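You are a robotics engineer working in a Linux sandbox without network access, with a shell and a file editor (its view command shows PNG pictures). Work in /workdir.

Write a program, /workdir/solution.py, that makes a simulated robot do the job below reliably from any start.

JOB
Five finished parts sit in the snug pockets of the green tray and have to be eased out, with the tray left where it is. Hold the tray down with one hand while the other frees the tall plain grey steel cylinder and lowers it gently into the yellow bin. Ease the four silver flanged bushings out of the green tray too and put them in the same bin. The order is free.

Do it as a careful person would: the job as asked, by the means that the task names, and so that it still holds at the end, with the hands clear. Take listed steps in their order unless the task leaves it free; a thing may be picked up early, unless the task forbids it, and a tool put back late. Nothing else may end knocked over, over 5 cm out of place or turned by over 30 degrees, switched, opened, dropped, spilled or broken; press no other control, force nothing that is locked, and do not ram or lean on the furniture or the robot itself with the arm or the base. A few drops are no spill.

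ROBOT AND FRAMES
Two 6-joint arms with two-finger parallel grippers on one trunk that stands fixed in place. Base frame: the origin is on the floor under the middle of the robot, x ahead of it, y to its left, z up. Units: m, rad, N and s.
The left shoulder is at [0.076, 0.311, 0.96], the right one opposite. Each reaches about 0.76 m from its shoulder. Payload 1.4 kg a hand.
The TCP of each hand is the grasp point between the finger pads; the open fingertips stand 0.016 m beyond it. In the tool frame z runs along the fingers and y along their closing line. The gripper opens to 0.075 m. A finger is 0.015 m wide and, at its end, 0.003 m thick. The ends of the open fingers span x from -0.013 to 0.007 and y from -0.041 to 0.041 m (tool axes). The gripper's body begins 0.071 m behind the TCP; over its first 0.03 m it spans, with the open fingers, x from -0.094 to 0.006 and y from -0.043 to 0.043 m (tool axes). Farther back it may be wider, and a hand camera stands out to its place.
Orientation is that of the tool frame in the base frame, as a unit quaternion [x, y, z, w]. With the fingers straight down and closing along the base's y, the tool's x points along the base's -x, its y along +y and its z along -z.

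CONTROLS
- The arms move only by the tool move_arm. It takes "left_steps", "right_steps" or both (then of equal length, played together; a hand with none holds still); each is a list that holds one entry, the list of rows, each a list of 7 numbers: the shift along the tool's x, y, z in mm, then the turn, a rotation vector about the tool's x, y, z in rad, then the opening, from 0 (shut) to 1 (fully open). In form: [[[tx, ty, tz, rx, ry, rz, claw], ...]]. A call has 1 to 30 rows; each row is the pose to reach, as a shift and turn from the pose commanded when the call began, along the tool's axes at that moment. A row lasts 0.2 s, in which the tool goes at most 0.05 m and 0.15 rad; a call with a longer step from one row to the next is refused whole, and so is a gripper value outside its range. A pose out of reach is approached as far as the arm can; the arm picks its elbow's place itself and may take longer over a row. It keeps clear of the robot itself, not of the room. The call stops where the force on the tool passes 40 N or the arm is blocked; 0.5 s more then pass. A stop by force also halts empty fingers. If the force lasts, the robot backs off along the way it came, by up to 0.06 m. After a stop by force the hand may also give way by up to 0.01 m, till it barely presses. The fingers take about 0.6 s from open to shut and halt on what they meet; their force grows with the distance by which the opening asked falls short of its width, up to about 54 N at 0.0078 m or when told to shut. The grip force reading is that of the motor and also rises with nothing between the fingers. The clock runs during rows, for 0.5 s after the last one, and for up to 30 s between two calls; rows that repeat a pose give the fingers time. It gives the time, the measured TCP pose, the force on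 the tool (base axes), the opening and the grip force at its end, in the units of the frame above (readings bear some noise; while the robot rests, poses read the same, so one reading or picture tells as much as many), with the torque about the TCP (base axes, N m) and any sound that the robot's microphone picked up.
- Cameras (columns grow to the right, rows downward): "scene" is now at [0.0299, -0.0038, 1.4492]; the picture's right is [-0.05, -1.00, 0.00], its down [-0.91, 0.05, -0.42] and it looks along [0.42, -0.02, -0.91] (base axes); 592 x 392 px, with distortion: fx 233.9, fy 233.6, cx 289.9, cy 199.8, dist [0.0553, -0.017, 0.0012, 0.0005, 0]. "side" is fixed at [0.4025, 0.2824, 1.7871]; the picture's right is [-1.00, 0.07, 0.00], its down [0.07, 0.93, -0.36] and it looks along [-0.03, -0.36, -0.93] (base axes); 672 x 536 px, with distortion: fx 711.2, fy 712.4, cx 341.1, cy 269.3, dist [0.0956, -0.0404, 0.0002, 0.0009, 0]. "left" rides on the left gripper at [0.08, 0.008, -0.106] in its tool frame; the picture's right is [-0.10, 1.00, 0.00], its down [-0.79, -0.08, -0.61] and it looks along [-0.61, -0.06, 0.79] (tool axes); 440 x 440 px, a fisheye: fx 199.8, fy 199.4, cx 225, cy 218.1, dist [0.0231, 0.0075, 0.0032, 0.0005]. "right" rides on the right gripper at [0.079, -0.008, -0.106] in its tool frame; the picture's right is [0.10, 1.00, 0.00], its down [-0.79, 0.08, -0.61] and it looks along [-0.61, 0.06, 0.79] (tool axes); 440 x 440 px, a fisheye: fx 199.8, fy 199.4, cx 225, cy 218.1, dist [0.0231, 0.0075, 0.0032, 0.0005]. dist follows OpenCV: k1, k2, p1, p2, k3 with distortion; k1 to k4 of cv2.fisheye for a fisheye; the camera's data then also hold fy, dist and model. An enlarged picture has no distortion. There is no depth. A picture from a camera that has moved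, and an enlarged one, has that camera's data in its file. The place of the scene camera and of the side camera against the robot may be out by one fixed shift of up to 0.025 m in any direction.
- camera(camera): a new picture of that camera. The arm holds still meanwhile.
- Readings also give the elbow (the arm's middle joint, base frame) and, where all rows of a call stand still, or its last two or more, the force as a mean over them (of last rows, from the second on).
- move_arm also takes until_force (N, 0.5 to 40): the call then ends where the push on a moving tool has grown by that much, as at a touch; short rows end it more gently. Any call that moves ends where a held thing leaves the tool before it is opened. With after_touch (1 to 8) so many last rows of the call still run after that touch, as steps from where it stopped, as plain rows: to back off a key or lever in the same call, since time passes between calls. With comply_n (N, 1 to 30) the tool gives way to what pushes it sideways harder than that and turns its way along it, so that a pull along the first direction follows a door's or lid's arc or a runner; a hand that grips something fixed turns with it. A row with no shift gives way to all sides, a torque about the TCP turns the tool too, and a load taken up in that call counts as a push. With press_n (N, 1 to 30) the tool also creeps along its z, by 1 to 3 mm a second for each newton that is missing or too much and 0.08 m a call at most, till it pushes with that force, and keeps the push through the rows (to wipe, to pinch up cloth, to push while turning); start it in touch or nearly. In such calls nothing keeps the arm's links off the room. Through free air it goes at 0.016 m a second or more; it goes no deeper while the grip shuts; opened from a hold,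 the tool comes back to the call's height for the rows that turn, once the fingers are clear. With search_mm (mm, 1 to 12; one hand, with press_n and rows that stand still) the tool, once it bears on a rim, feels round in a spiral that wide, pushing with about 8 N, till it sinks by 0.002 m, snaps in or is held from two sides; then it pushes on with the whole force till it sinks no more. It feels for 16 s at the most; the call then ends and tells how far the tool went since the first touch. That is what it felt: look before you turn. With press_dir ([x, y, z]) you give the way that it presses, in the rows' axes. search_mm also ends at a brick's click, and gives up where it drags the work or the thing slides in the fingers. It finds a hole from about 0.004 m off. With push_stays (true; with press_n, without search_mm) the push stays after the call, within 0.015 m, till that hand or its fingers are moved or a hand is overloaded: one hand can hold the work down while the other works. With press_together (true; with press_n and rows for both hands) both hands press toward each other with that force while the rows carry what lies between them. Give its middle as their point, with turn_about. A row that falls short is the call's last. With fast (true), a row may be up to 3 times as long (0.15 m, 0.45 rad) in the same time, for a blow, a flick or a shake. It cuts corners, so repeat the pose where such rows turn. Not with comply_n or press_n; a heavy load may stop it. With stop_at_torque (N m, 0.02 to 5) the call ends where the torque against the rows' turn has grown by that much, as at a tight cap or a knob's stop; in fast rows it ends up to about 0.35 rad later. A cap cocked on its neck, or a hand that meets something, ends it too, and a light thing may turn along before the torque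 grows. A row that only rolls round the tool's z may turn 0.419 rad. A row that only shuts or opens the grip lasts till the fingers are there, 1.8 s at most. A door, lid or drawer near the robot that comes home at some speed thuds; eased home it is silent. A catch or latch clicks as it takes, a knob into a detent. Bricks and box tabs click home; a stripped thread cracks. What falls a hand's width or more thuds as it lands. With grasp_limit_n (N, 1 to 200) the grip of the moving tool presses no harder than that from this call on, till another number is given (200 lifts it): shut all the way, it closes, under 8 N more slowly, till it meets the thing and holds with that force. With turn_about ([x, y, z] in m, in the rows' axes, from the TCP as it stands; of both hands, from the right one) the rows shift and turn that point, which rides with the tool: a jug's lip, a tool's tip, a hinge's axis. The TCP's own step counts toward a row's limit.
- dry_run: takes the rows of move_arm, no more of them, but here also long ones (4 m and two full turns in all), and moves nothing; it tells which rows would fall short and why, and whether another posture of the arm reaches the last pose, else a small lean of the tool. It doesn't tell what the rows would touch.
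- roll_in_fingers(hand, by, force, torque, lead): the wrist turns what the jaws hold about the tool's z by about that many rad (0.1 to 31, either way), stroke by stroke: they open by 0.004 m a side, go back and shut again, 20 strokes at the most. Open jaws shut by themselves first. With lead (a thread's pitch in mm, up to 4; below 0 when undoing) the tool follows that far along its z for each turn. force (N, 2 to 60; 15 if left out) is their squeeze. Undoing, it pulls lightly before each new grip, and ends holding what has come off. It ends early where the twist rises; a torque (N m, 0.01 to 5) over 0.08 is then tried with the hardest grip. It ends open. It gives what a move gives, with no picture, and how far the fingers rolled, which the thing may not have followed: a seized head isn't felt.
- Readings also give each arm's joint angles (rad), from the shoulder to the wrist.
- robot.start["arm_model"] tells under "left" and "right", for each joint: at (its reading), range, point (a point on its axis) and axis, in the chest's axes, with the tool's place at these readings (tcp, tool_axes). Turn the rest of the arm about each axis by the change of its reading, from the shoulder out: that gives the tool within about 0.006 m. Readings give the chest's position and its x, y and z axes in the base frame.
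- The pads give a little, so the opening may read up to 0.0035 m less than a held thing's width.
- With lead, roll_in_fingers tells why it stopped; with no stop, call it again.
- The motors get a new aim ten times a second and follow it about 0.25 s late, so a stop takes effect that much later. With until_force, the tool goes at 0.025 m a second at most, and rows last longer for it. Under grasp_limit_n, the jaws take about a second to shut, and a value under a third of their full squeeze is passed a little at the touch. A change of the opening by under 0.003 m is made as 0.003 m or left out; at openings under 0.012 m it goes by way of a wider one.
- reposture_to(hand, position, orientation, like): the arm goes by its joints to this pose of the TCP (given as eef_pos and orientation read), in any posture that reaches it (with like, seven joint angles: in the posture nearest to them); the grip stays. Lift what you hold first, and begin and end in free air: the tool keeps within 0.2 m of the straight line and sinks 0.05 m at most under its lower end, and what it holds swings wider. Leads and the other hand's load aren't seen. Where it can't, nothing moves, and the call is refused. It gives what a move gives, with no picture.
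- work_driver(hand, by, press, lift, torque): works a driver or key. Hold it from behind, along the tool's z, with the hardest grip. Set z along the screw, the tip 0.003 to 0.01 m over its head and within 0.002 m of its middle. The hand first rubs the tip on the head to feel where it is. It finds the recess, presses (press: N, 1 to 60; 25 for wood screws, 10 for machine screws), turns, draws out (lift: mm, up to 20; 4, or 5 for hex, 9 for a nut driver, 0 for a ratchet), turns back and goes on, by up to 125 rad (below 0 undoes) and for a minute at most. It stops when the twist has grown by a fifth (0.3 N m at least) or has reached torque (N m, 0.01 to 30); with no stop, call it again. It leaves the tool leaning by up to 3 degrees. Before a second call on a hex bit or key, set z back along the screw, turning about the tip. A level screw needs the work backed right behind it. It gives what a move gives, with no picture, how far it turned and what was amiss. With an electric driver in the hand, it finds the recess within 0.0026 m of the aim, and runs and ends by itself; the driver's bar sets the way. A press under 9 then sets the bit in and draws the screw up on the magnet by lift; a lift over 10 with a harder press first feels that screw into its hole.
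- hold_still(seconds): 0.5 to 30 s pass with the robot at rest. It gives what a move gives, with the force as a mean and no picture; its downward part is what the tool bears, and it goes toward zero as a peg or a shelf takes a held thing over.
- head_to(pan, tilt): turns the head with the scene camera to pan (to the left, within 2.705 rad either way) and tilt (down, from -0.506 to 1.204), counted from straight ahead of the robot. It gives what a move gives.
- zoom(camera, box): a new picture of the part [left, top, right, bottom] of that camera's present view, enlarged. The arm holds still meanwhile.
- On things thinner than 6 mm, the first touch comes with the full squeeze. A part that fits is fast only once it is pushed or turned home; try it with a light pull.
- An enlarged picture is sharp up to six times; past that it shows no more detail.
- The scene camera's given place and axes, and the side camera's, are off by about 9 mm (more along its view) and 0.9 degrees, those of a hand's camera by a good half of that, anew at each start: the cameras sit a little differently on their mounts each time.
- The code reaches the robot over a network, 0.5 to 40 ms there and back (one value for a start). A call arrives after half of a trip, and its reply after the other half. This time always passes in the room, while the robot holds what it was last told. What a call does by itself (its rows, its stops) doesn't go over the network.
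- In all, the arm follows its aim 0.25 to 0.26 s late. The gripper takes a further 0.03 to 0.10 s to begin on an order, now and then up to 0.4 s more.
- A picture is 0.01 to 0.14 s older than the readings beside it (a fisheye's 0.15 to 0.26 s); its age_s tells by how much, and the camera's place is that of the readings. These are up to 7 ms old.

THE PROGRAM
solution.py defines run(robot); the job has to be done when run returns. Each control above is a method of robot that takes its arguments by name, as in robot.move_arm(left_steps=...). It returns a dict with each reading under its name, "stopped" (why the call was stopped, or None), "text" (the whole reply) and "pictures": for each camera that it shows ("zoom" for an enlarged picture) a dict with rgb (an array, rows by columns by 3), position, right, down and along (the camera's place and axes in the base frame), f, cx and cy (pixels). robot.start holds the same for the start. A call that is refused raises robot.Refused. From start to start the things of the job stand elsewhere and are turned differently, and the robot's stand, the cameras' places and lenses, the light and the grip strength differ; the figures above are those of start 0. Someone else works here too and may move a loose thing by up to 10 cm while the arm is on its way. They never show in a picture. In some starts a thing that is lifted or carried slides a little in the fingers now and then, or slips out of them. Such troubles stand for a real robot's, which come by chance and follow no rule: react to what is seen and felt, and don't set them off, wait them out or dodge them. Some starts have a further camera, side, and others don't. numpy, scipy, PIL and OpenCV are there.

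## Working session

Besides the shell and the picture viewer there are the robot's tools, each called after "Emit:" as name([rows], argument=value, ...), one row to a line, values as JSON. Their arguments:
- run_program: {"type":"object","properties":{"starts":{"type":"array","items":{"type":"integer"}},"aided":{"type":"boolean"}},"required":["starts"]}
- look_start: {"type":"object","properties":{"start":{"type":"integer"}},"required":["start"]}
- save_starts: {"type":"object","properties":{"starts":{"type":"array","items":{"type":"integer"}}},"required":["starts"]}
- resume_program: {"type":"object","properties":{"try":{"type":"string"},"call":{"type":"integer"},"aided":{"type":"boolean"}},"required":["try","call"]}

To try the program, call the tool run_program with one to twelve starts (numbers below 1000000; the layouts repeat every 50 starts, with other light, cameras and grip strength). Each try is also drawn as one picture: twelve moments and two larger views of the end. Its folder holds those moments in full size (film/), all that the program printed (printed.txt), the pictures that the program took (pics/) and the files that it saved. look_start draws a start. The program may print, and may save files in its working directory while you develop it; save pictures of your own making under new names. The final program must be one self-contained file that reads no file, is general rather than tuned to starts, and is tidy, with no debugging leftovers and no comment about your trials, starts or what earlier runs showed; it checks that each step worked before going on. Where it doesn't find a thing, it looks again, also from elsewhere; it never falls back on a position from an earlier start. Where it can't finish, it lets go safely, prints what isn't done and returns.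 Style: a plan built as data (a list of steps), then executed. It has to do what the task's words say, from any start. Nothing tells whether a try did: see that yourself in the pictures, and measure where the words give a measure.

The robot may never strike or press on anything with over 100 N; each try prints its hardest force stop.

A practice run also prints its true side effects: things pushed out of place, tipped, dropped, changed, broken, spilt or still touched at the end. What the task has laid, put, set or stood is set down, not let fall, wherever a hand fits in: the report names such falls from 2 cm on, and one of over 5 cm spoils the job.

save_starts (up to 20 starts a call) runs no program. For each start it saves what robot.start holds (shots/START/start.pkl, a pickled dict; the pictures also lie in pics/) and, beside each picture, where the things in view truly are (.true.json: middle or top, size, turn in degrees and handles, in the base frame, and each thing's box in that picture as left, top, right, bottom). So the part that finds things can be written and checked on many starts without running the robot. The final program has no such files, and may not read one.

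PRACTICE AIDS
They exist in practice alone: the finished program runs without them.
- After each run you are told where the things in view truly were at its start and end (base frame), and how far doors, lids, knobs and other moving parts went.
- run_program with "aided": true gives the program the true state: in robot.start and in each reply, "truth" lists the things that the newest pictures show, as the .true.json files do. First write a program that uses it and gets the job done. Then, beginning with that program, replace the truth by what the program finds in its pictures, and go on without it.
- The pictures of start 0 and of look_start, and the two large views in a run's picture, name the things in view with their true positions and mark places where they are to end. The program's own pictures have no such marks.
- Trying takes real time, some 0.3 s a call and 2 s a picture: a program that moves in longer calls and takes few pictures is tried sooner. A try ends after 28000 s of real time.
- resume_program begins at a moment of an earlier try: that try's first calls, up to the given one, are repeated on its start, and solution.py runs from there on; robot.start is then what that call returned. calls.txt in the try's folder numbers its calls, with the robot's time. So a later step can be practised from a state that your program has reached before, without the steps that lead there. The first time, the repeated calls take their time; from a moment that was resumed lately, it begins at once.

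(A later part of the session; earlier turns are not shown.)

```bash
sed -n 900,1300p /workdir/solution.py
```

```text
            line = line[:max(1, min(clear.argmin(), len(line)) - 1)]
        tree.append(trail + [line[-1]])
        return np.array_equal(line[-1], target)

    trees = [[[end]] for end in ends]
    for target, (first, second) in itertools.product([ends[0], *targets], (trees, trees[::-1])):
        grow(first, target)
        if grow(second, first[-1][-1]):
            return trees[0][-1] + trees[1][-1][-2::-1]
    return None


def shortest(nodes, lengths, free):
    """The corners of the shortest free way from the first node to the second."""
    @functools.cache
    def passable(a, b):
        return free(stretch(nodes[a], nodes[b])).all()

    while (onward := dijkstra(lengths, indices=1, return_predecessors=True)[1])[0] >= 0:
        trail = [0]
        while trail[-1] != 1:
            trail.append(onward[trail[-1]])
        blocked = [(a, b) for a, b in itertools.pairwise(trail) if not passable(a, b)]
        if not blocked:
            return nodes[trail[1:]]
        for a, b in blocked:
            lengths[a, b] = lengths[b, a] = 0
    raise Setback("every way is blocked")


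class Planner:
    """Finds stances and ways that the arms reach without touching anything."""

    def __init__(self, belief, arms, parts):
        self.belief, self.arms, self.parts = belief, arms, parts
        self.fences, self.shunned, self.dice = [PLATFORM], [], np.random.default_rng(0)
        self.bench_spots = np.zeros((0, 3))

    def waiting(self):
        return [part for part in self.parts if part.on != "bin" and not part.missing]

    def support(self, name):
        return self.belief.tool(name, self.arms[name].joints) if name in SIDE else self.belief.thing(name)

    def place(self, part):
        """A part's middle and axis in the room."""
        return carry(self.support(part.on), part.middle), self.support(part.on)[:3, :3] @ part.axis

    def transfer(self, part, on):
        middle, axis = self.place(part)
        part.on, part.middle, part.axis = on, carry(inv(self.support(on)), middle), axis @ self.support(on)[:3, :3]

    def lay(self, part, middle, axis):
        """Notes where in the room a part has been found."""
        part.on, part.middle, part.axis = "bench", carry(inv(self.support("bench")), middle), axis
        part.lost, part.searches = False, 0
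        for name, half in (("tray", TRAY / 2 + 0.01), ("bin", BIN / 2)):
            if (np.abs(carry(inv(self.support(name)), middle)) < half)[:2].all():
                self.transfer(part, name)

    def envelopes(self, part, margin=0.0):
        """Upright cylinders round the drums of a part."""
        middle, axis = self.place(part)
        level, upright = norm(axis[:2]), abs(axis[2])
        for radius, low, high in part.kind.drums:
            length = (high - low) / 2
            half = UP * (length * upright + radius * level)
            yield block(frame(middle + axis * (low + length)), -half, half, margin + 0.003,
                        min(radius + length * level, math.hypot(radius, length)))

    def fence_off_background(self):
        """Keeps the arms out of the unsurveyed room behind the tray."""
        tray = self.belief.thing("tray")
        away = -np.sign(carry(inv(tray), np.zeros(3))[1])
        toward_bin = np.sign((inv(tray) @ self.belief.thing("bin"))[0, 3])
        background = block(tray, (-0.6 * toward_bin, 0.17 * away, 0), (0.03 * toward_bin, 0.6 * away, 1))
        self.fences = [PLATFORM, background]

    def solids(self, without=None, margin=0.0, walls=True):
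        tray, box = self.belief.thing("tray"), self.belief.thing("bin")
        out = [block(self.belief.thing("bench"), (-2, -2, -1), (2, 2, 0))] + self.fences
        x, y, z = TRAY * [0.5, 0.5, 1]
        if walls:
            lines = PITCH * np.arange(-2, 3)
            out += [block(tray, (at - WALL / 2, -y, 0), (at + WALL / 2, y, z), margin) for at in lines]
            out += [block(tray, (-x, at - WALL / 2, 0), (x, at + WALL / 2, z), margin) for at in lines[1:-1]]
        out += [block(box, low, high) for low, high in BIN_WALLS]
        resting = [part for part in self.parts if part is not without and part.on not in SIDE and not part.missing]
        return out + [solid for part in resting for solid in self.envelopes(part, margin)]

    def room(self, hand, q, gap, solids, laden=False, other=False):
        """Clearance of each row of joint angles from each solid and, last, from the other arm."""
        centres, radii = self.belief.balls(hand, q, gap)
        radii = radii + 0.006 * (radii > 0.011)
        part = self.arms[hand].part
        if laden and part:
            form = UPRIGHT[part.kind]
            centres = np.concatenate([centres, carry(self.belief.tool(hand, np.atleast_2d(q)), [part.middle])], 1)
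            radii = np.r_[radii, math.hypot(form.radius, form.height / 2)]
        gaps = [(distance(solid, centres) - radii).min(1) for solid in solids]
        if other:
            partner = self.arms[OTHER[hand]]
            gaps.append(self.apart(centres, radii, *self.belief.balls(OTHER[hand], partner.joints, partner.gap)))
        return np.array(gaps).T

    @staticmethod
    def apart(centres, radii, other_centres, other_radii):
        between = cdist(centres.reshape(-1, 3), other_centres.reshape(-1, 3)) - np.tile(other_radii, len(other_centres))
        return (between.min(1).reshape(centres.shape[:2]) - radii).min(1) - 0.006

    def descent(self, stance):
        """Joint angles from above a stance down to it."""
        pose = self.belief.thing(stance.thing) @ stance.pose
        return np.array([self.belief.joints(stance.hand, raised(pose, height))
                         for height in np.linspace(stance.rise, 0, 2 + int(stance.rise / 0.06))])

    def rank(self, batch, solids):
        """The stances of a batch (a Stance of arrays) that the hand can come down to, best first."""
        q = self.descent(batch)
        play = np.minimum(q - JOINT_LOW, JOINT_HIGH - q).min(0)
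        costs = batch.cost + np.exp(-play.clip(0) / 0.15).sum(1) + 0.3 * q[-1, :, 4] ** 2 + 0.1 * q[-1, :, 5] ** 2
        margins = (play * [0.1, 0.1, 0.04, 0.1, 0.1, 0.1]).min(1)
        keep = np.flatnonzero(margins > MARGINS[-1])
        room = np.full((len(keep), 1), np.inf)
        for level in q[::-1]:
            room = np.minimum(room, self.room(batch.hand, level[keep], batch.opening, solids))
            clear = room.min(1) > MARGINS[-1]
            keep, room = keep[clear], room[clear]
        lead = batch.load * compliance(batch.hand, q[-1, keep])[1]
        costs = costs[keep] + np.exp(-room / 0.006).sum(1) + 8 * (lead / MOST_LEAD) ** 6
        margins = np.min([margins[keep], room.min(1), (MOST_LEAD - lead) / 2], axis=0)
        poses = batch.pose[keep]
        if batch.thing != "bin":
            to_bin = inv(self.belief.thing("bin")) @ self.belief.thing(batch.thing)
            for height in (0.025, batch.rise):
                eyes = (to_bin @ raised(poses, height) @ self.arms[batch.hand].mount)[:, :3, 3]
                costs += hits_bin(eyes, carry(to_bin, batch.spot[keep]), beyond=False)
        for failed in self.shunned:
            if (failed.hand, failed.thing) == (batch.hand, batch.thing):
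                costs += 3 * (norm((poses - failed.pose)[:, :3] * [1, 1, 1, 15], axis=(1, 2)) < 0.5)
        return [Stance(*batch[:6], batch.spot[keep[i]], poses[i], batch.tilt[keep[i]], costs[i], margins[i])
                for i in np.argsort(costs)]

    def bearing(self, hand, thing, spots):
        """Heading from the arm's base to each spot, in the thing's frame."""
        away = spots - carry(inv(self.belief.thing(thing)), arm_base(hand))
        return np.arctan2(away[..., 1], away[..., 0])

    def grips(self, hand, part, form, thing, feet):
        """Stances in which a hand grips a part that rests on one of these frames of the tray or the bench."""
        if form.lying:
            index, heading, tilt, sideways = lattice(range(len(feet)), [0, np.pi], TILTS, np.linspace(-0.6, 0.6, 7)).T
        else:
            index, heading, tilt, sideways = lattice(range(len(feet)), np.radians(range(-110, 111, 10)), TILTS, [0]).T
        feet = feet[index.astype(int)]
        spots = feet[:, :3, 3]
        heading = heading + (0 if form.lying else self.bearing(hand, thing, spots))
        poses = feet @ grip_pose(form, heading, tilt, sideways)
        costs = 1.5 * np.arccos(-poses[:, 2, 2].clip(-1, 1)) ** 2 + 5 * poses[:, 2, 1] ** 2
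        opening = FULL_OPENING if thing == "bench" else form.opening + 0.008 * (not part.seated)
        batch = Stance(hand, thing, form, 0.065, opening, part.kind.weight, spots, poses, tilt, costs)
        return self.rank(batch, self.solids(part))

    def bin_crowding(self, form):
        return sum((crowding(norm((BIN_SPOTS - part.middle)[:, :2], axis=1), form, part.footing()[0])
                    for part in self.parts if part.on == "bin"), np.zeros(len(BIN_SPOTS)))

    def free_tops(self):
        """The tops of the parts that stand in the bin with nothing on them and room for a bushing under its rim."""
        tops = [part.middle + UP * UPRIGHT[part.kind].height / 2 for part in self.parts
                if part.on == "bin" and not part.footing()[0].lying]
        return [top for top in tops if top[2] + UPRIGHT[BUSHING].height < BIN[2]
                and not any(other[2] > top[2] and norm((other - top)[:2]) < 0.025 for other in tops)]

    def bin_stances(self, hand, kind, form):
        """Stances over the free spots of the bin's floor and over its parts, some of them leaning sideways."""
        spots = np.vstack([BIN_SPOTS[self.bin_crowding(form) < NO_ROOM], *self.free_tops() * (kind is BUSHING)])
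        spots = spots[(np.abs(spots) + form.radius + 0.007 < BIN / 2)[:, :2].all(1)]
        leans = [0] if form is UPRIGHT[CYLINDER] else [-0.36, -0.18, 0, 0.18, 0.36]
        index, heading, tilt, sideways = lattice(range(len(spots)), np.radians(range(0, 360, 15)), TILTS, leans).T
        spots = spots[index.astype(int)]
        poses = frame(spots + vec(0, 0, 0.02 * np.abs(sideways))) @ grip_pose(form, heading, tilt, sideways)
        batch = Stance(hand, "bin", form, BIN[2] + 0.02, form.opening, kind.weight, spots, poses, tilt, 0)
        return self.rank(batch, self.solids())

    def touchdowns(self, stances, tilt):
        """The best of these stances, shifted so that a part gripped at this tilt settles on the spot when let go."""
        form = stances[0].form
        spots, poses, costs = fields(stances, "spot", "pose", "cost")
        feet = poses @ inv(grip_pose(form, 0, tilt))
        up = feet[:, :3, 2]
        lean = np.arcsin(np.abs(feet[:, 2, 0])) if form.lying else np.arccos(up[:, 2].clip(-1, 1))
        foot = spots + form.radius * (unit(up * [1, 1, 0]) * (1 - np.cos(lean))[:, None] + vec(0, 0, np.sin(lean)))
        head = carry(self.belief.thing("bin"), foot + 0.7 * form.height * up)
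        solids = self.solids()
        fits = (lean < form.lean) & (np.min([distance(solid, head) for solid in solids], axis=0) > 0.52 * form.width)
        extra = np.where(spots[:, 2] > FLOOR, 30, 6) * (lean / form.lean) ** 2
        best = np.flatnonzero(fits)[np.argsort((costs + extra)[fits])[:150]]
        poses = frame(foot - feet[:, :3, 3]) @ poses
        batch = stances[0]._replace(spot=spots[best], pose=poses[best], tilt=tilt + 0 * best, cost=extra[best])
        return self.rank(batch, solids)

    def awkwardness(self, hand, part, tilts):
        """How ill these tilts suit the grips that a hand has on a part."""
        form, foot = part.footing()
        options = {grip.tilt for grip in self.grips(hand, part, form, part.on, foot[None]) if grip.margin > 0}
        return (12 * (tilts[:, None] - list(options)) ** 2).min(1, initial=RELAY_COST + 2)

    def packing_costs(self, form, waiting):
        """For each spot of the bin, how crowded it is and how much a part there hinders those that wait."""
        later, box = UPRIGHT[BUSHING], self.belief.thing("bin")
        columns = [block(box, spot, spot + UP * form.height, 0.005, form.width / 2) for spot in BIN_SPOTS]
        costs = np.full((len(BIN_SPOTS),) * 2, NO_ROOM)
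        for hand in SIDE:
            stances = [s for s in self.bin_stances(hand, BUSHING, later) if s.margin > 0.002]
            if stances and waiting:
                spots, poses, tilts, own = fields(stances, "spot", "pose", "tilt", "cost")
                room = self.room(hand, self.belief.joints(hand, box @ poses), later.opening, columns)
                awkwardness = np.mean([self.awkwardness(hand, part, tilts) for part in waiting], 0)
                own = own + 12 * poses[:, 2, 1] ** 2 + awkwardness
                np.minimum.at(costs, cdist(spots, BIN_SPOTS).argmin(1), own[:, None] + NO_ROOM * (room < 0))
        costs += self.bin_crowding(later)[:, None] + crowding(cdist(BIN_SPOTS, BIN_SPOTS), form, later)
        sets, among = packings(len(waiting))
        totals = np.array([(column[sets].sum(1) + among).min() for column in costs.clip(max=NO_ROOM).T])
        return dict(zip(map(tuple, BIN_SPOTS), totals - totals.min() + self.bin_crowding(form)))

    def bin_goals(self, part, form):
        """Stances in the bin for each hand and tilt of grip."""
        def packed(stances):
            return [s._replace(cost=s.cost + packing.get(spot_of(s), NO_ROOM * s.spot[2] / 0.03)) for s in stances]

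        packing = self.packing_costs(form, [other for other in self.waiting() if other is not part])
        goals = []
        for hand in SIDE:
            stances = packed(self.bin_stances(hand, part.kind, form))
            goals += [goal for tilt in TILTS if stances for goal in packed(self.touchdowns(stances, tilt))]
        return goals

    def bench_stances(self, part, form):
        """Stances of both hands over the free spots of the bench and the crossings of the tray's walls."""
        def clear(spots, solids):
            gaps = [distance(solid, carry(bench, spots)) for solid in solids]
            return spots[np.min(gaps, axis=0, initial=1) + np.zeros(len(spots)) > form.radius + 0.018]

        bench, tray, box = map(self.belief.thing, ("bench", "tray", "bin"))
        spots = clear(self.bench_spots, [block(tray, -TRAY / 2, TRAY / 2), block(box, -BIN / 2, BIN / 2)])
        if not form.lying:
            spots = np.vstack([spots, carry(inv(bench) @ tray, lattice([-PITCH, 0, PITCH], [0], TRAY[2:]))])
        neighbours = [other for other in self.waiting() if other is not part]
        spots = clear(spots, [solid for other in neighbours for solid in self.envelopes(other)])
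        turns = turn(vec(0, 0, np.radians(range(0, 180 if form.lying else 1, 30))))
        feet = frame(spots[:, None], turns).reshape(-1, 4, 4)
        return [stance for hand in SIDE for stance in self.grips(hand, part, form, "bench", feet)]

    def destinations(self, part, form, margin):
        """For each hand and tilt of grip, where to take the part: to the bin, or first to the bench."""
        in_bin, on_bench = self.bin_goals(part, form), self.bench_stances(part, form)
        sure = cheapest([s for s in in_bin if s.margin > margin + 0.003], grasp)
        onward = cheapest([s._replace(cost=s.cost + sure[grasp(s)].cost) for s in on_bench
                           if s.margin > margin + 0.005 and grasp(s) in sure], spot_of)
        relays = [s._replace(cost=s.cost + onward[spot_of(s)].cost + RELAY_COST + 3 * (s.spot[2] > FLOOR))
                  for s in on_bench if spot_of(s) in onward]
        return cheapest([s for s in in_bin + relays if s.margin > margin], grasp)

    def holds(self, hand, margin):
        """Stances in which the shut fingers stand in an empty pocket or, at arm's length, lie on its near wall."""
        taken = [part.middle[:2] for part in self.parts if part.on == "tray"]
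        spots = POCKETS[cdist(POCKETS[:, :2], taken).min(1) > 0.04]
        tilts, rolls = np.radians([0, 15, 25, 35, 45, 52, 58, 65]), np.radians([-90, -50, 0, 50, 90])
        index, heading, tilt, roll = lattice(range(len(spots)), np.radians(range(-180, 180, 10)), tilts, rolls).T
        spots, costs = spots[index.astype(int)], 1.5 * tilt ** 2 + 2 * (np.abs(heading) > 1.3)
        heading = heading + self.bearing(hand, "tray", spots)
        axes, ahead = attitude(heading, tilt, roll), vec(np.cos(heading), np.sin(heading), 0)
        on_floor = spots + 0.006 * ahead * np.tan(tilt)[:, None]
        on_wall = spots - 0.018 * ahead / np.abs(ahead).max(1, keepdims=True) + UP * (TRAY[2] - FLOOR - 0.004)
        holds = []
        for tips, extra, walls in ((on_floor, 0, True), (on_wall, np.where(tilt > 0.85, 3, np.inf), False)):
            poses = frame(tips - axes @ FINGERTIP, axes)
            batch = Stance(hand, "tray", None, 0.06, 0.0, PRESS, spots, poses, tilt, costs + extra)
            holds += [hold for hold in self.rank(batch, self.solids(margin=0.005, walls=walls))
                      if hold.margin > margin and hold.cost < np.inf]
        if holds and self.arms[hand].load < 0:
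            holds.append(self.arms[hand].stance._replace(cost=min(hold.cost for hold in holds) - 1.5))
        return holds

    def hold_beside(self, grip, holds):
        """The best of these holds that leaves room for the gripping hand, or None."""
        hand = OTHER[grip.hand]
        q = self.belief.joints(hand, self.belief.thing("tray") @ np.array([hold.pose for hold in holds]))
        gripping = self.belief.balls(grip.hand, self.descent(grip), 0.06)
        room = self.apart(*self.belief.balls(hand, q, 0.0), *gripping) - 0.012
        costs = np.where(room > 0, [hold.cost for hold in holds] + 2 * np.exp(-np.abs(room) / 0.012), np.inf)
        return holds[costs.argmin()]._replace(cost=costs.min()) if np.isfinite(costs.min()) else None

    def route(self, part, margin):
        """The best hold on the tray (None for a part on the bench), grip and destination; None if there is no way."""
        form, foot = part.footing()
        goals = self.destinations(part, form, margin)
        options = []
        for hand in SIDE:
            grips = [grip for grip in self.grips(hand, part, form, part.on, foot[None])
                     if grip.margin > margin and grasp(grip) in goals]
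            grips.sort(key=lambda grip: grip.cost + goals[grasp(grip)].cost)
            holds = self.holds(OTHER[hand], margin) if grips and part.on == "tray" else []
            least = min((hold.cost for hold in holds), default=0)
            for grip in grips:
                goal = goals[grasp(grip)]
                if any(option[0] < grip.cost + goal.cost + least for option in options):
                    break
                hold = self.hold_beside(grip, holds) if holds else None
                if hold or part.on != "tray":
                    options.append((grip.cost + goal.cost + (hold.cost if hold else 0), hold, grip, goal))
        return min(options, key=lambda option: option[0])[1:] if options else None

    def crowded(self, stance):
        """Whether the other arm, as it stands, is in the way of a stance."""
        return self.room(stance.hand, self.descent(stance), stance.opening, [], laden=True, other=True).min() < 0.02

    def viewpoints(self, hand, point, close=False):
        """Joint angles from which the hand's camera overlooks a point, best first; close ones see past the bin."""
        heights, reaches = ([0.12, 0.17, 0.22], [0, 0.07, 0.13]) if close else ([0.2, 0.25, 0.3], [0])
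        heading, tilt, height, reach = lattice(np.radians([0, -35, 35]), np.radians([-15, 0, 15, 30, 45]),
                                               heights, reaches).T
        axes = attitude(heading + self.bearing(hand, "bench", point), tilt)
        spots = np.tile(point * [1, 1, 0], (len(tilt), 1))
        poses = frame(spots, axes) @ frame(vec(-reach, 0, -height / np.cos(tilt)))
        costs = tilt + 5 * height + 2 * reach
        if close:
            to_bin = inv(self.belief.thing("bin")) @ self.belief.thing("bench")
            eyes = (to_bin @ poses @ self.arms[hand].mount)[:, :3, 3]
            costs += [8 * walled_off(eye, carry(to_bin, spots[0])) for eye in eyes]
        solids = [solid if solid is PLATFORM else solid._replace(margin=0.03) for solid in self.solids()]
        batch = Stance(hand, "bench", None, 0.0, FULL_OPENING, 0.0, spots, poses, tilt, costs)
        return [self.descent(s)[0] for s in self.rank(batch, solids) if s.margin > 0 and not self.crowded(s)]

    def low_near_bin(self, hand, q):
        """Whether the arm would be where the bin could stand if someone shifted it."""
        zone = block(self.belief.thing("bin"), BIN * [-0.5, -0.5, 0], BIN * [0.5, 0.5, 0.98], rounding=0.11)
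        return self.room(hand, q, self.arms[hand].gap, [zone], laden=True)[:, 0] < 0

    def way(self, hand, goal):
        """Corners of a short way through free air to these joint angles."""
        def free(q):
            needed = np.minimum(margin, (end_room - 0.003 + 0.12 * cdist(q * LEVER, ends * LEVER)[..., None]).min(1))
            return (self.room(hand, q, arm.gap, solids, laden=True, other=True) > needed).all(1)

        arm, solids, dice = self.arms[hand], self.solids(), self.dice
        ends = np.array([arm.joints, goal])
        end_room = self.room(hand, ends, arm.gap, solids, laden=True, other=True)
        near = dice.choice(ends, 500)
        outward = vec(np.cos(near[:, 0]), np.sin(near[:, 0]), 0)
        shifts = dice.random((500, 1)) * (dice.normal(0.1 * UP, 0.08, (500, 3)) - 0.15 * outward)
        twists = dice.random((500, 1)) ** 2 * dice.normal(0, 0.5, (500, 6))
        targets = angles(hand, frame(shifts) @ chain(hand, near)[0]) + twists
        for margin in (0.03, 0.02, 0.008):
            if trail := explore(ends, targets.clip(JOINT_LOW, JOINT_HIGH), free):
                along = np.vstack([stretch(a, b) for a, b in itertools.pairwise(trail)])
                above = angles(hand, raised(chain(hand, ends)[0][:, None], np.array([0.04, 0.08, 0.12])))
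                beside = dice.choice(along, 40) + dice.normal(0, 0.15, (40, 6))
                q = np.vstack([along[::8], beside, targets[:30], *above])
                nodes = np.vstack([ends, *trail[1:-1], q[in_range(q) & free(q)]])
                low = self.low_near_bin(hand, nodes)
                lengths = cdist(nodes * LEVER, nodes * LEVER) * (1 + 2 * (low | low[:, None])) + 0.04
                return shortest(nodes, lengths, free)
        raise Setback(f"the {hand} arm finds no free way")


# ------------------------------------------------------------------ moving and looking

BRISK, STEADY, GENTLE, EASING = 0.035, 0.012, 0.004, 0.0025   # m a row
HELD_UP = 0.012                                               # m too high, from which a hand has met something
FINGER_BOX = [115, 125, 335, 345]                             # the fingers in a hand's picture
ERROR_DRIFT = np.repeat([0.004, 0.012, 0.002], 3)             # how an arm's errors change over a long move
HEAD_POSES = [(-0.05, 1.05), (0.4, 1.1), (-0.5, 1.05), (0.0, 0.8)]


def rest_pose(hand, wide=False):
    x, y, z, heading = (0.07, 0.53, 1.03, 1.5) if wide else (0.2, 0.46, 1.02, 0.8)
    return frame([x, y * SIDE[hand], z], attitude(heading * SIDE[hand], 0))


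def square(middle, half):
    return middle + lattice([-half, half], [-half, half], [0])


def travel_length(a, b):
    step = offset(a, b)
    return max(norm(step[:3]), 0.3 * norm(step[3:]), 1e-6)


class Body:
    """Drives the arms and takes pictures, and keeps the belief up to date."""

    def __init__(self, robot):
        self.robot, self.belief, self.parts = robot, Belief(), []
        self.arms = {hand: Arm() for hand in SIDE}
        self.planner = Planner(self.belief, self.arms, self.parts)
        self.overview, self.attempted, self.surveyed = None, None, False
        self.note(robot.start)
        for hand, arm in self.arms.items():
            arm.aim = chain(hand, arm.joints)[0]
```

```bash
sed -n 1300,1832p /workdir/solution.py
```

```text
            arm.aim = chain(hand, arm.joints)[0]
            arm.mount = inv(arm.aim) @ Picture(hand, robot.start["pictures"][hand]).pose

    def note(self, reply):
        for hand, arm in self.arms.items():
            if f"{hand}_eef_pos" in reply:
                axes = Rotation.from_quat(reply[f"{hand}_orientation"]).as_matrix()
                arm.joints, arm.gap = angles(hand, frame(reply[f"{hand}_eef_pos"], axes)), reply[f"{hand}_finger_gap"]

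    def call(self, control, **arguments):
        try:
            reply = getattr(self.robot, control)(**arguments)
        except self.robot.Refused as refusal:
            raise Setback(f"{control} was refused: {refusal}") from refusal
        self.note(reply)
        return reply

    def tool(self, hand):
        return self.belief.tool(hand, self.arms[hand].joints)

    def reposture(self, hand, pose):
        """Commands a pose outright, after which the rows of move_arm count from it."""
        self.call("reposture_to", hand=hand, position=pose[:3, 3].tolist(),
                  orientation=Rotation.from_matrix(pose[:3, :3]).as_quat().tolist())
        self.arms[hand].aim = pose

    def command(self, hand, poses):
        """Plays commanded poses, one a row, and checks that the arm got there with what it held."""
        arm = self.arms[hand]
        steps = [offset(arm.aim, pose) * [1000, 1000, 1000, 1, 1, 1] for pose in poses]
        rows = [[*step.tolist(), arm.opening / FULL_OPENING] for step in steps]
        reply = self.call("move_arm", **{f"{hand}_steps": [rows]})
        arm.aim, part = poses[-1], arm.part
        trouble = reply["stopped"] or next((key for key in reply if "out of reach" in key), None)
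        if part and arm.gap < 0.01:
            self.planner.transfer(part, "bench")
            part.lost, arm.part, self.attempted = True, None, None
        if trouble or part is not arm.part:
            arm.load = part.kind.weight if arm.part else 0.0
            self.settle()
            raise Setback(f"the {hand} arm stopped short: {trouble}" if part is arm.part
                          else f"the {part.kind.name} slipped out of the {hand} hand")

    def settle(self):
        """After a stop, which resets what both arms were told, tells them to stay where they are."""
        for hand, arm in self.arms.items():
            arm.aim = chain(hand, arm.joints)[0]
            with contextlib.suppress(Setback):
                self.reposture(hand, chain(hand, resting_aim(hand, arm.joints, max(arm.load, 0.0)))[0])

    def drive(self, hand, corners, paces):
        """Moves through joint angles, leading the soft joints by what load and friction take away."""
        arm = self.arms[hand]
        track = [arm.joints]
        for corner, pace in zip(corners, np.broadcast_to(paces, len(corners))):
            line = chain(hand, np.linspace(track[-1], corner, 9))[0]
            rows = math.ceil(8 * max(itertools.starmap(travel_length, itertools.pairwise(line))) / pace)
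            share = np.r_[0.3, 0.65, np.ones(rows), 0.65, 0.3] if pace > STEADY else np.ones(rows)
            track += list(track[-1] + (corner - track[-1]) * (share.cumsum() / share.sum())[:, None])
        self.belief.doubt(hand, ERROR_DRIFT * min(1.0, 0.15 + norm(track[-1] - track[0])))
        track, direction = np.array(track[1:]), np.clip(np.diff(track, axis=0) / 0.0006, -1, 1)
        sag = arm.load * compliance(hand, track)[0]
        aims = track - sag + friction(sag) * direction
        for rows in np.array_split(range(len(track)), math.ceil(len(track) / 21)):
            onset = min(8, math.ceil(travel_length(arm.aim, chain(hand, aims[rows[0]])[0]) / max(pace, 0.014)))
            run_up = np.linspace(angles(hand, arm.aim), aims[rows[0]], onset + 1)[1:-1]
            q = np.vstack([run_up, aims[rows], aims[rows[-1]], resting_aim(hand, track[rows[-1]], arm.load)])
            q[:, 2] = q[:, 2].clip(BEND + 0.15)
            self.command(hand, chain(hand, q)[0])

    def slide(self, hand, pose, pace, first=np.inf):
        """Moves the tool along a straight line to its true pose, gathering pace from the first."""
        start = self.tool(hand)
        step = offset(start, pose)
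        shares = np.linspace(0, 1, 2 + int(norm(step[:3]) / 0.02))[1:]
        corners = self.belief.joints(hand, np.array([start @ nudge(step * share) for share in shares]))
        self.drive(hand, corners.clip(JOINT_LOW - [0, 0, 0.15, 0.05, 0.1, 0.05], JOINT_HIGH + 0.05),
                   np.minimum(pace, first * 2.0 ** np.arange(len(corners))))

    def travel(self, hand, joints, wary=True):
        """Goes through free air, and looks round before it dips below the bin's rim."""
        arm = self.arms[hand]
        corners = self.planner.way(hand, joints)
        dips = np.flatnonzero(np.diff(1 * self.planner.low_near_bin(hand, np.vstack([arm.joints, corners]))) > 0)
        for number, leg in enumerate(np.split(corners, dips)):
            if number and wary:
                self.watch()
            if len(leg):
                self.drive(hand, leg, BRISK * (0.7 if arm.part else 1))

    def bear(self, hand, load):
        """Takes up this weight where the fingers stand or, below zero, presses straight down."""
        arm = self.arms[hand]
        for arm.load in np.linspace(arm.load, load, 2 + int(abs(load - arm.load) / 4))[1:]:
            self.drive(hand, [arm.joints], GENTLE)

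    def rise(self, hand):
        """Eases a hand straight up from where it came down."""
        arm = self.arms[hand]
        if arm.stance:
            top = (self.belief.thing(arm.stance.thing) @ arm.stance.pose)[2, 3] + arm.stance.rise
            if arm.load < 0:
                self.bear(hand, 0.0)
            self.slide(hand, raised(self.tool(hand), max(0, top - self.tool(hand)[2, 3])), STEADY, first=EASING)
            arm.stance = None

    def park(self, hand):
        self.rise(hand)
        joints = angles(hand, rest_pose(hand))
        if norm(joints - self.arms[hand].joints) > 0.1:
            self.travel(hand, joints, wary=False)

    def clear_hands(self):
        for hand in sorted(SIDE, key=lambda hand: self.arms[hand].load < 0):
            self.park(hand)

    def set_fingers(self, hand, opening, rows=1):
        arm = self.arms[hand]
        if opening != arm.opening:
            arm.opening = opening
            self.command(hand, np.array([arm.aim] * rows))

    def picture(self, camera, box=None):
        reply = self.call("zoom", camera=camera, box=box) if box else self.call("camera", camera=camera)
        picture = Picture(camera, reply["pictures"]["zoom" if box else camera])
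        if camera in self.arms:
            arm = self.arms[camera]
            picture.joints, picture.mount, picture.gap = arm.joints, arm.mount, arm.gap
        cargo = np.zeros((0, 4))
        for part in self.parts:
            if part.on != "bin" and not part.lost:
                (middle, axis), form = self.planner.place(part), UPRIGHT[part.kind]
                balls = [np.r_[middle + axis * form.height * share, form.width * 0.55] for share in (-0.1, 0.25)]
                cargo = np.vstack([cargo, *balls])
        arms = [self.belief.balls(hand, arm.joints, arm.gap) for hand, arm in self.arms.items()]
        screens = np.vstack([cargo, *(np.c_[centres[0], radii] for centres, radii in arms)])
        screens = carry_balls(inv(self.belief.camera(picture)), screens) + [0, 0, 0, 0.002]
        picture.screens = screens[norm(screens[:, :3], axis=1) > screens[:, 3] + 0.03]
        picture.cargo = carry_balls(inv(self.belief.thing("tray")), cargo)
        return picture

    def close_up(self, picture, points, border=6):
        """An enlarged picture of these points of the room."""
        pixels = picture.pixels(carry(inv(self.belief.camera(picture)), points))
        limit = np.array(picture.rgb.shape[1::-1])
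        box = np.r_[(pixels.min(0) - border).clip(0, limit - 20), (pixels.max(0) + border).clip(20, limit)]
        return self.picture(picture.camera, box.astype(int).tolist())

    def expected(self, picture, name):
        return inv(self.belief.camera(picture)) @ self.belief.thing(name)

    def observe(self, picture, name):
        """Learns from the tray or the bin in a picture; tells whether it was seen."""
        expected = self.expected(picture, name)
        stance = picture.camera in SIDE and self.arms[picture.camera].stance
        close_by = stance and stance.thing == name
        near = [expected] + ([] if close_by else guesses(picture, name, expected, 0.03, np.radians([-5, 0, 5]), 1))
        play = 0.008 if close_by else 0.005 if picture.camera in SIDE else 0.003
        sighting = sight(picture, name, near, least=20, share=0.72, play=play)
        if sighting and self.belief.learn(picture, name, sighting, gate=45):
            return True
        far = [] if close_by else guesses(picture, name, expected, 0.125, np.radians(range(-40, 41, 8)), 5)
        unknown_cargo = name == "tray" and not self.parts   # which hides some of its edges
        sighting = sight(picture, name, near + far, share=0.5 if unknown_cargo else 0.6)
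        if not sighting:
            return False
        return (self.belief.learn(picture, name, sighting, gate=45)
                or not close_by and sighting.share > 0.75 and self.belief.learn_moved(picture, name, sighting))

    def look(self, camera, *names):
        """Looks for these things; gives the names of those seen, and fails if one has been moved."""
        if camera == "scene":
            areas = [square(self.belief.thing(name)[:3, 3] + 0.03 * UP, 0.19) for name in names]
            picture = self.close_up(self.overview, np.vstack(areas))
        else:
            picture = self.picture(camera)
        self.belief.moved.clear()
        seen = {name for name in names if self.observe(picture, name)}
        if self.belief.moved:
            raise Setback(f"the {self.belief.moved.pop()} has been moved")
        if "bin" in set(names) - seen and bin_missing(picture, self.expected(picture, "bin")):
            self.surveyed = False
            raise Setback("the bin is not where it was")
        return seen

    def watch(self):
        """Makes sure, by whichever camera sees them, that tray and bin still stand where they did."""
        any("bin" in self.look(camera, "tray", "bin") for camera in ("scene", "right", "left"))


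# ------------------------------------------------------------------ finding the things

class Surveyor(Body):
    def __init__(self, robot):
        super().__init__(robot)
        self.finger_views, self.tray_views = {}, []

    def fold_back(self):
        """Raises the hands from where they stand and parks them, with pictures of the fingers on the way."""
        for hand, arm in self.arms.items():
            self.drive(hand, [np.where([0, 1, 1, 1, 0, 0], angles(hand, rest_pose(hand)), arm.joints)], BRISK)
            self.finger_views[hand] = [self.picture(hand, FINGER_BOX)]
            self.reposture(hand, rest_pose(hand))
            self.finger_views[hand].append(self.picture(hand, FINGER_BOX))

    def find_from_head(self, name):
        """Examines all that has the colour of the tray or the bin; gives an enlarged picture of that, or None."""
        middle = self.expected(self.overview, "bench") @ frame([0.4, 0, 0])
        about_turn = frame(rotation=turn(UP * np.pi))
        for rough in guesses(self.overview, name, middle, 0.55, np.radians(range(0, 180, 10)), 3, apart=0.22):
            guess = self.belief.camera(self.overview) @ rough
            view = self.close_up(self.overview, square(guess[:3, 3] + 0.03 * UP, 0.18))
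            poses = guesses(view, name, inv(self.belief.camera(view)) @ guess, 0.06, np.radians(range(0, 180, 4)), 4)
            sighting = sight(view, name, poses + [pose @ about_turn for pose in poses if name == "bin"])
            if sighting and name == "tray" and (inv(self.expected(view, name)) @ sighting.pose)[0, 0] < 0:
                sighting = sight(view, name, [sighting.pose @ about_turn])
            if sighting and self.belief.learn_moved(view, name, sighting):
                return view
        return None

    def find_things(self):
        """Finds tray and bin with the head's camera, turning the head and drawing the arms back if need be."""
        for attempt, (pan, tilt) in enumerate(HEAD_POSES):
            for hand, arm in self.arms.items():
                if attempt == 1 and not arm.part:
                    self.reposture(hand, rest_pose(hand, wide=True))
            self.call("head_to", pan=pan, tilt=tilt)
            self.belief.doubt_all()
            self.overview = self.picture("scene")
            views = [self.find_from_head(name) for name in ("tray", "bin")]
            if all(views):
                self.tray_views = views[:1]
                self.planner.fence_off_background()
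                self.find_bench_spots()
                return
        raise Setback("the tray and the bin are not both in sight")

    def find_bench_spots(self):
        """Bare spots of the bench beside and behind the tray, where a part can wait."""
        tray = self.belief.thing("tray")
        away = -np.sign(carry(inv(tray), np.zeros(3))[1])
        bin_at = (inv(tray) @ self.belief.thing("bin"))[0, 3]
        spots = lattice(np.arange(-0.1, abs(bin_at), 0.025), np.arange(-0.05, 0.11, 0.025), [0])
        spots = carry(tray, spots * [np.sign(bin_at), away, 1])
        patches = carry(inv(self.belief.camera(self.overview)), spots[:, None] + disc(0.045))
        self.planner.bench_spots = spots[bare(self.overview, patches)] * [1, 1, 0]

    def overlook(self, hand, name):
        """Takes a hand over the tray or the bin; gives a picture in which it has seen that, or None."""
        arm, views = self.arms[hand], self.finger_views[hand]
        for joints in self.planner.viewpoints(hand, self.belief.thing(name)[:3, 3])[:7:3]:
            self.travel(hand, joints)
            if len(views) < 3:
                views.append(self.picture(hand, FINGER_BOX))
                arm.mount = camera_mount(views, arm.mount)
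            picture = self.picture(hand)
            if self.observe(picture, name):
                return picture
        return None

    def count_parts(self):
        """Notes what is in which pocket, if the views of the tray so far show all five parts."""
        cylinder, bushings = pocket_contents([(view, self.expected(view, "tray")) for view in self.tray_views])
        if len(bushings) == 4:
            for kind, pocket in [(CYLINDER, cylinder)] + [(BUSHING, pocket) for pocket in bushings]:
                self.parts.append(Part(kind, "tray", pocket + UP * UPRIGHT[kind].height / 2, UP))

    def inspect(self):
        """Lets each hand look at tray and bin to learn its own errors, and finds the parts."""
        for hand in sorted(SIDE, key=lambda hand: norm(self.belief.thing("tray")[:3, 3] - arm_base(hand))):
            picture = self.overlook(hand, "tray")
            if picture and not self.parts:
                self.tray_views.append(picture)
                self.count_parts()
            self.overlook(hand, "bin")
            self.park(hand)
        if not self.parts:
            raise Setback("the five parts are not all seen in the tray")

    def survey(self):
        """Finds everything, unless its place is known, and checks that nothing has moved meanwhile."""
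        if not self.surveyed:
            self.clear_hands()
            self.find_things()
            self.inspect()
            self.watch()
            self.surveyed = True

    def hand_views(self, point):
        """Enlarged pictures of a point from each hand that gets over it, with the poses of their cameras."""
        views = []
        for hand in SIDE:
            self.set_fingers(hand, FULL_OPENING)
            for joints in self.planner.viewpoints(hand, point, close=True)[:1]:
                self.travel(hand, joints)
                picture = self.picture(hand)
                any(self.observe(picture, name) for name in LOOKS)
                picture = self.close_up(picture, square(point, 0.07))
                views.append((picture, self.belief.camera(picture)))
                self.park(hand)
        return views

    def search_views(self, last):
        """Views of ever more of the bench round a spot, each with the places in it where a part could lie."""
        for tile in sorted(lattice(*[[-0.18, 0, 0.18]] * 2, [0]), key=norm):
            picture = self.close_up(self.overview, square(last + tile, 0.14))
            yield (picture, self.belief.camera(picture)), places_round(last + tile, 0.1)
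            if not tile.any():
                for spot in [last, *carry(self.belief.thing("bin"), vec(0, [-0.055, 0.055], 0.025))]:
                    yield from ((view, places_round(spot, 0.055)) for view in self.hand_views(spot))

    def locate(self, part):
        """Searches for a part from where it last was, and checks each hunch with the hands' cameras."""
        def vacant(middles):
            return np.min([distance(solid, middles) for solid in others], axis=0) > 0.005

        self.clear_hands()
        self.watch()
        last = carry(self.belief.thing("bench"), vec(*self.planner.place(part)[0][:2], 0.025))
        others = [solid for other in self.parts if other is not part and not other.missing
                  for solid in self.planner.envelopes(other)]
        for view, middles in self.search_views(last):
            hunches = [hunch for hunch in part_hunches(view, part.kind, middles[vacant(middles)], 8)
                       if hunch.score > LIKELY and vacant(hunch.middle)]
            if not hunches:
                continue
            spot, to_bin = max(hunches, key=lambda hunch: hunch.score).middle, inv(self.belief.thing("bin"))
            views = [(picture, camera) for picture, camera in self.hand_views(spot)
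                     if walled_off((to_bin @ camera)[:3, 3], carry(to_bin, spot)) < 0.35]
            best = agreed_hunch([view, *views], part.kind, spot)
            if best.score > AGREED[part.kind] and -0.019 < best.middle[2] - last[2] < 0.055 and vacant(best.middle):
                self.planner.lay(part, best.middle, best.axis)
                return
        part.searches += 1
        raise Setback(f"the {part.kind.name} is not to be seen")


# ------------------------------------------------------------------ the steps of the job

class Worker(Surveyor):
    def goal(self, stance, height=0.0):
        return raised(self.belief.thing(stance.thing) @ stance.pose, height)

    def shortfall(self, stance, height=0.0):
        """Where the hand is, counted from its goal."""
        return (self.tool(stance.hand) - self.goal(stance, height))[:3, 3]

    def come_down(self, stance, heights):
        """Brings a hand over its stance and lowers it by stages, correcting by sight at each."""
        hand, landmarks = stance.hand, ["bin"] if stance.thing == "bin" else ["tray", "bin"]
        self.attempted = stance
        self.travel(hand, self.belief.joints(hand, self.goal(stance, stance.rise)))
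        self.watch()
        if not any(self.look(hand, name) for name in landmarks):
            raise Setback(f"the {hand} hand does not see the {' or the '.join(landmarks)}")
        self.slide(hand, self.goal(stance, stance.rise), STEADY)
        self.arms[hand].stance = stance
        self.belief.doubt("tray", np.array([0.0007, 0.0007, 0.005]) * (stance.thing == "tray"))
        for height in heights:
            self.slide(hand, self.goal(stance, height), STEADY)
            if self.shortfall(stance, height)[2] > HELD_UP:
                raise Setback(f"the {hand} hand has met something on its way down")
            any(self.look(hand, name) for name in landmarks)
            if norm(self.shortfall(stance)[:2]) > 0.002:
                self.slide(hand, self.goal(stance, height), GENTLE)

    def hold_tray(self, stance):
        hand = stance.hand
        self.rise(hand)
        self.set_fingers(hand, 0.0)
        self.come_down(stance, [0.02])
        self.slide(hand, self.goal(stance), GENTLE)
        self.bear(hand, -PRESS)
        if abs(self.shortfall(stance)[2]) > 0.007:
            self.rise(hand)
            raise Setback(f"the {hand} hand does not bear on the tray")

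    def pick(self, part, stance):
        hand, arm, form = stance.hand, self.arms[stance.hand], stance.form
        self.rise(hand)
        self.set_fingers(hand, stance.opening)
        self.come_down(stance, [form.height - form.tips + 0.008])
        self.slide(hand, self.goal(stance), GENTLE)
        if norm(self.shortfall(stance)) > 0.0015:
            self.slide(hand, self.goal(stance), GENTLE)
        if norm(self.shortfall(stance)) < 0.008:
            self.set_fingers(hand, 0.0, rows=3)
        if abs(arm.gap - form.width) > 0.005:
            part.lost = not part.seated
            self.set_fingers(hand, stance.opening, rows=3)
            raise Setback(f"the {hand} hand missed the {part.kind.name}")
        self.planner.transfer(part, hand)
        arm.part, arm.grip, arm.load, part.seated = part, stance, part.kind.weight, False
        self.rise(hand)

    def touch_down(self, stance):
        """Lowers the part in hand till it is felt to rest; gives how far above its spot that is."""
        hand, lags = stance.hand, []
        self.arms[hand].stance = stance
        for height in [0.014, *np.arange(0.004, -0.022, -0.004)]:
            self.slide(hand, self.goal(stance, height), EASING)
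            lags.append(self.shortfall(stance, height)[2])
            if lags[-1] > min(max(min(lags), 0) + 0.0035, HELD_UP):
                return height + lags[-1]
        raise Setback(f"the {hand} hand feels nothing under the part")

    def release(self, stance):
        """Lets go of a part that rests, and rises."""
        hand, arm, form = stance.hand, self.arms[stance.hand], stance.form
        self.bear(hand, 0.0)
        part, arm.part = arm.part, None
        self.planner.transfer(part, stance.thing)
        aside = (inv(self.belief.thing(stance.thing)) @ self.tool(hand) - stance.pose)[:3, 3] * [1, 1, 0]
        part.middle = stance.spot + aside + UP * form.height / 2
        part.axis = unit(part.axis * ([1, 1, 0] if form.lying else UP))
        self.set_fingers(hand, form.opening, rows=3)
        self.rise(hand)

    def take_next(self):
        """Picks up the handiest part; from the tray, while the other hand holds that down."""
        def urgency(part):
            from_bin = norm(self.planner.place(part)[0] - self.belief.thing("bin")[:3, 3])
            return part.seated, part.kind is BUSHING, from_bin

        self.watch()
        for margin, part in itertools.product(MARGINS, sorted(self.planner.waiting(), key=urgency)):
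            if route := self.planner.route(part, margin):
                break
        else:
            for part in self.parts:
                part.lost = not part.seated and part.on != "bin"
            raise Setback("no hand can take a part on toward the bin")
        hold, grip, _ = route
        helper = self.arms[OTHER[grip.hand]]
        if not hold:
            self.park(OTHER[grip.hand])
        elif not (helper.load < 0 and helper.stance.pose is hold.pose):
            self.park(grip.hand)
            self.hold_tray(hold)
        self.pick(part, grip)

    def set_down(self, hand):
        """Puts the part in a hand into the bin, or on the bench if it cannot get there in this grip."""
        part, grip = self.arms[hand].part, self.arms[hand].grip
        self.watch()
        for margin in MARGINS:
            if goal := self.planner.destinations(part, grip.form, margin).get(grasp(grip)):
                break
        else:
            goal = cheapest(self.planner.bench_stances(part, grip.form), grasp).get(grasp(grip), grip)
        if goal.thing == "bench" or self.planner.crowded(goal):
            self.park(OTHER[hand])
        self.come_down(goal, [0.08, 0.028] if goal.thing == "bin" else [0.028])
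        slack = grip.form.height - grip.form.tips + 0.005   # by which a part can slide down in the fingers
        if self.touch_down(goal) > slack:
            raise Setback(f"the {part.kind.name} does not get down to its spot")
        self.release(goal)

    def deliver(self, count):
        """Works on till so many parts are in the bin; one that stays missing is left till last."""
        self.survey()
        for _ in range(8):
            for part in self.parts:
                if part.on in SIDE:
                    self.set_down(part.on)
                if part.lost and not (part.missing and self.planner.waiting()):
                    self.locate(part)
            if sum(part.on == "bin" for part in self.parts) >= count:
                return
            self.take_next()
        raise Setback("the part gets no nearer to the bin")

    def recover(self, failures):
        """Renews the hold on the tray and lifts the other hand; every third failure calls for a new survey."""
        if self.attempted and self.surveyed and not self.belief.moved:
            self.planner.shunned.append(self.attempted)
        self.attempted = None
        self.surveyed &= failures % 3 > 0
        for hand, arm in sorted(self.arms.items(), key=lambda item: item[1].load):
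            if arm.load < 0:
                self.bear(hand, arm.load)
            else:
                self.rise(hand)

    def give_up(self):
        """Puts back what is held and takes the hands clear."""
        for hand, arm in self.arms.items():
            if arm.part:
                with contextlib.suppress(Setback):
                    self.rise(hand)
                    self.travel(hand, self.planner.descent(arm.grip)[0], wary=False)
                    self.touch_down(arm.grip)
                    self.release(arm.grip)
        for hand in SIDE:
            with contextlib.suppress(Setback):
                self.park(hand)


Step = namedtuple("Step", "title action arguments")
ATTEMPTS = 8


def make_plan():
    return [Step("fold the arms back", Worker.fold_back, ()),
            Step("find the tray, the bin and the parts", Worker.survey, ()),
            *[Step(f"put part {n} of 5 into the bin", Worker.deliver, (n,)) for n in range(1, 6)],
            Step("take the hands clear", Worker.clear_hands, ())]


def carry_out(worker, step):
    """Tries a step till it works; tells whether it did."""
    for failures in range(ATTEMPTS):
        try:
            if failures:
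                worker.recover(failures)
            step.action(worker, *step.arguments)
            return True
        except Setback as setback:
            print(f"{step.title}: {setback}")
    return False


def run(robot):
    worker, plan = Worker(robot), make_plan()
    for number, step in enumerate(plan):
        if not carry_out(worker, step):
            worker.give_up()
            print("Not done:", "; ".join(step.title for step in plan[number:]))
            for part in worker.parts:
                if part.on != "bin":
                    print(f"A {part.kind.name} is not in the bin.")
            return
    print("All five parts are in the bin.")
```

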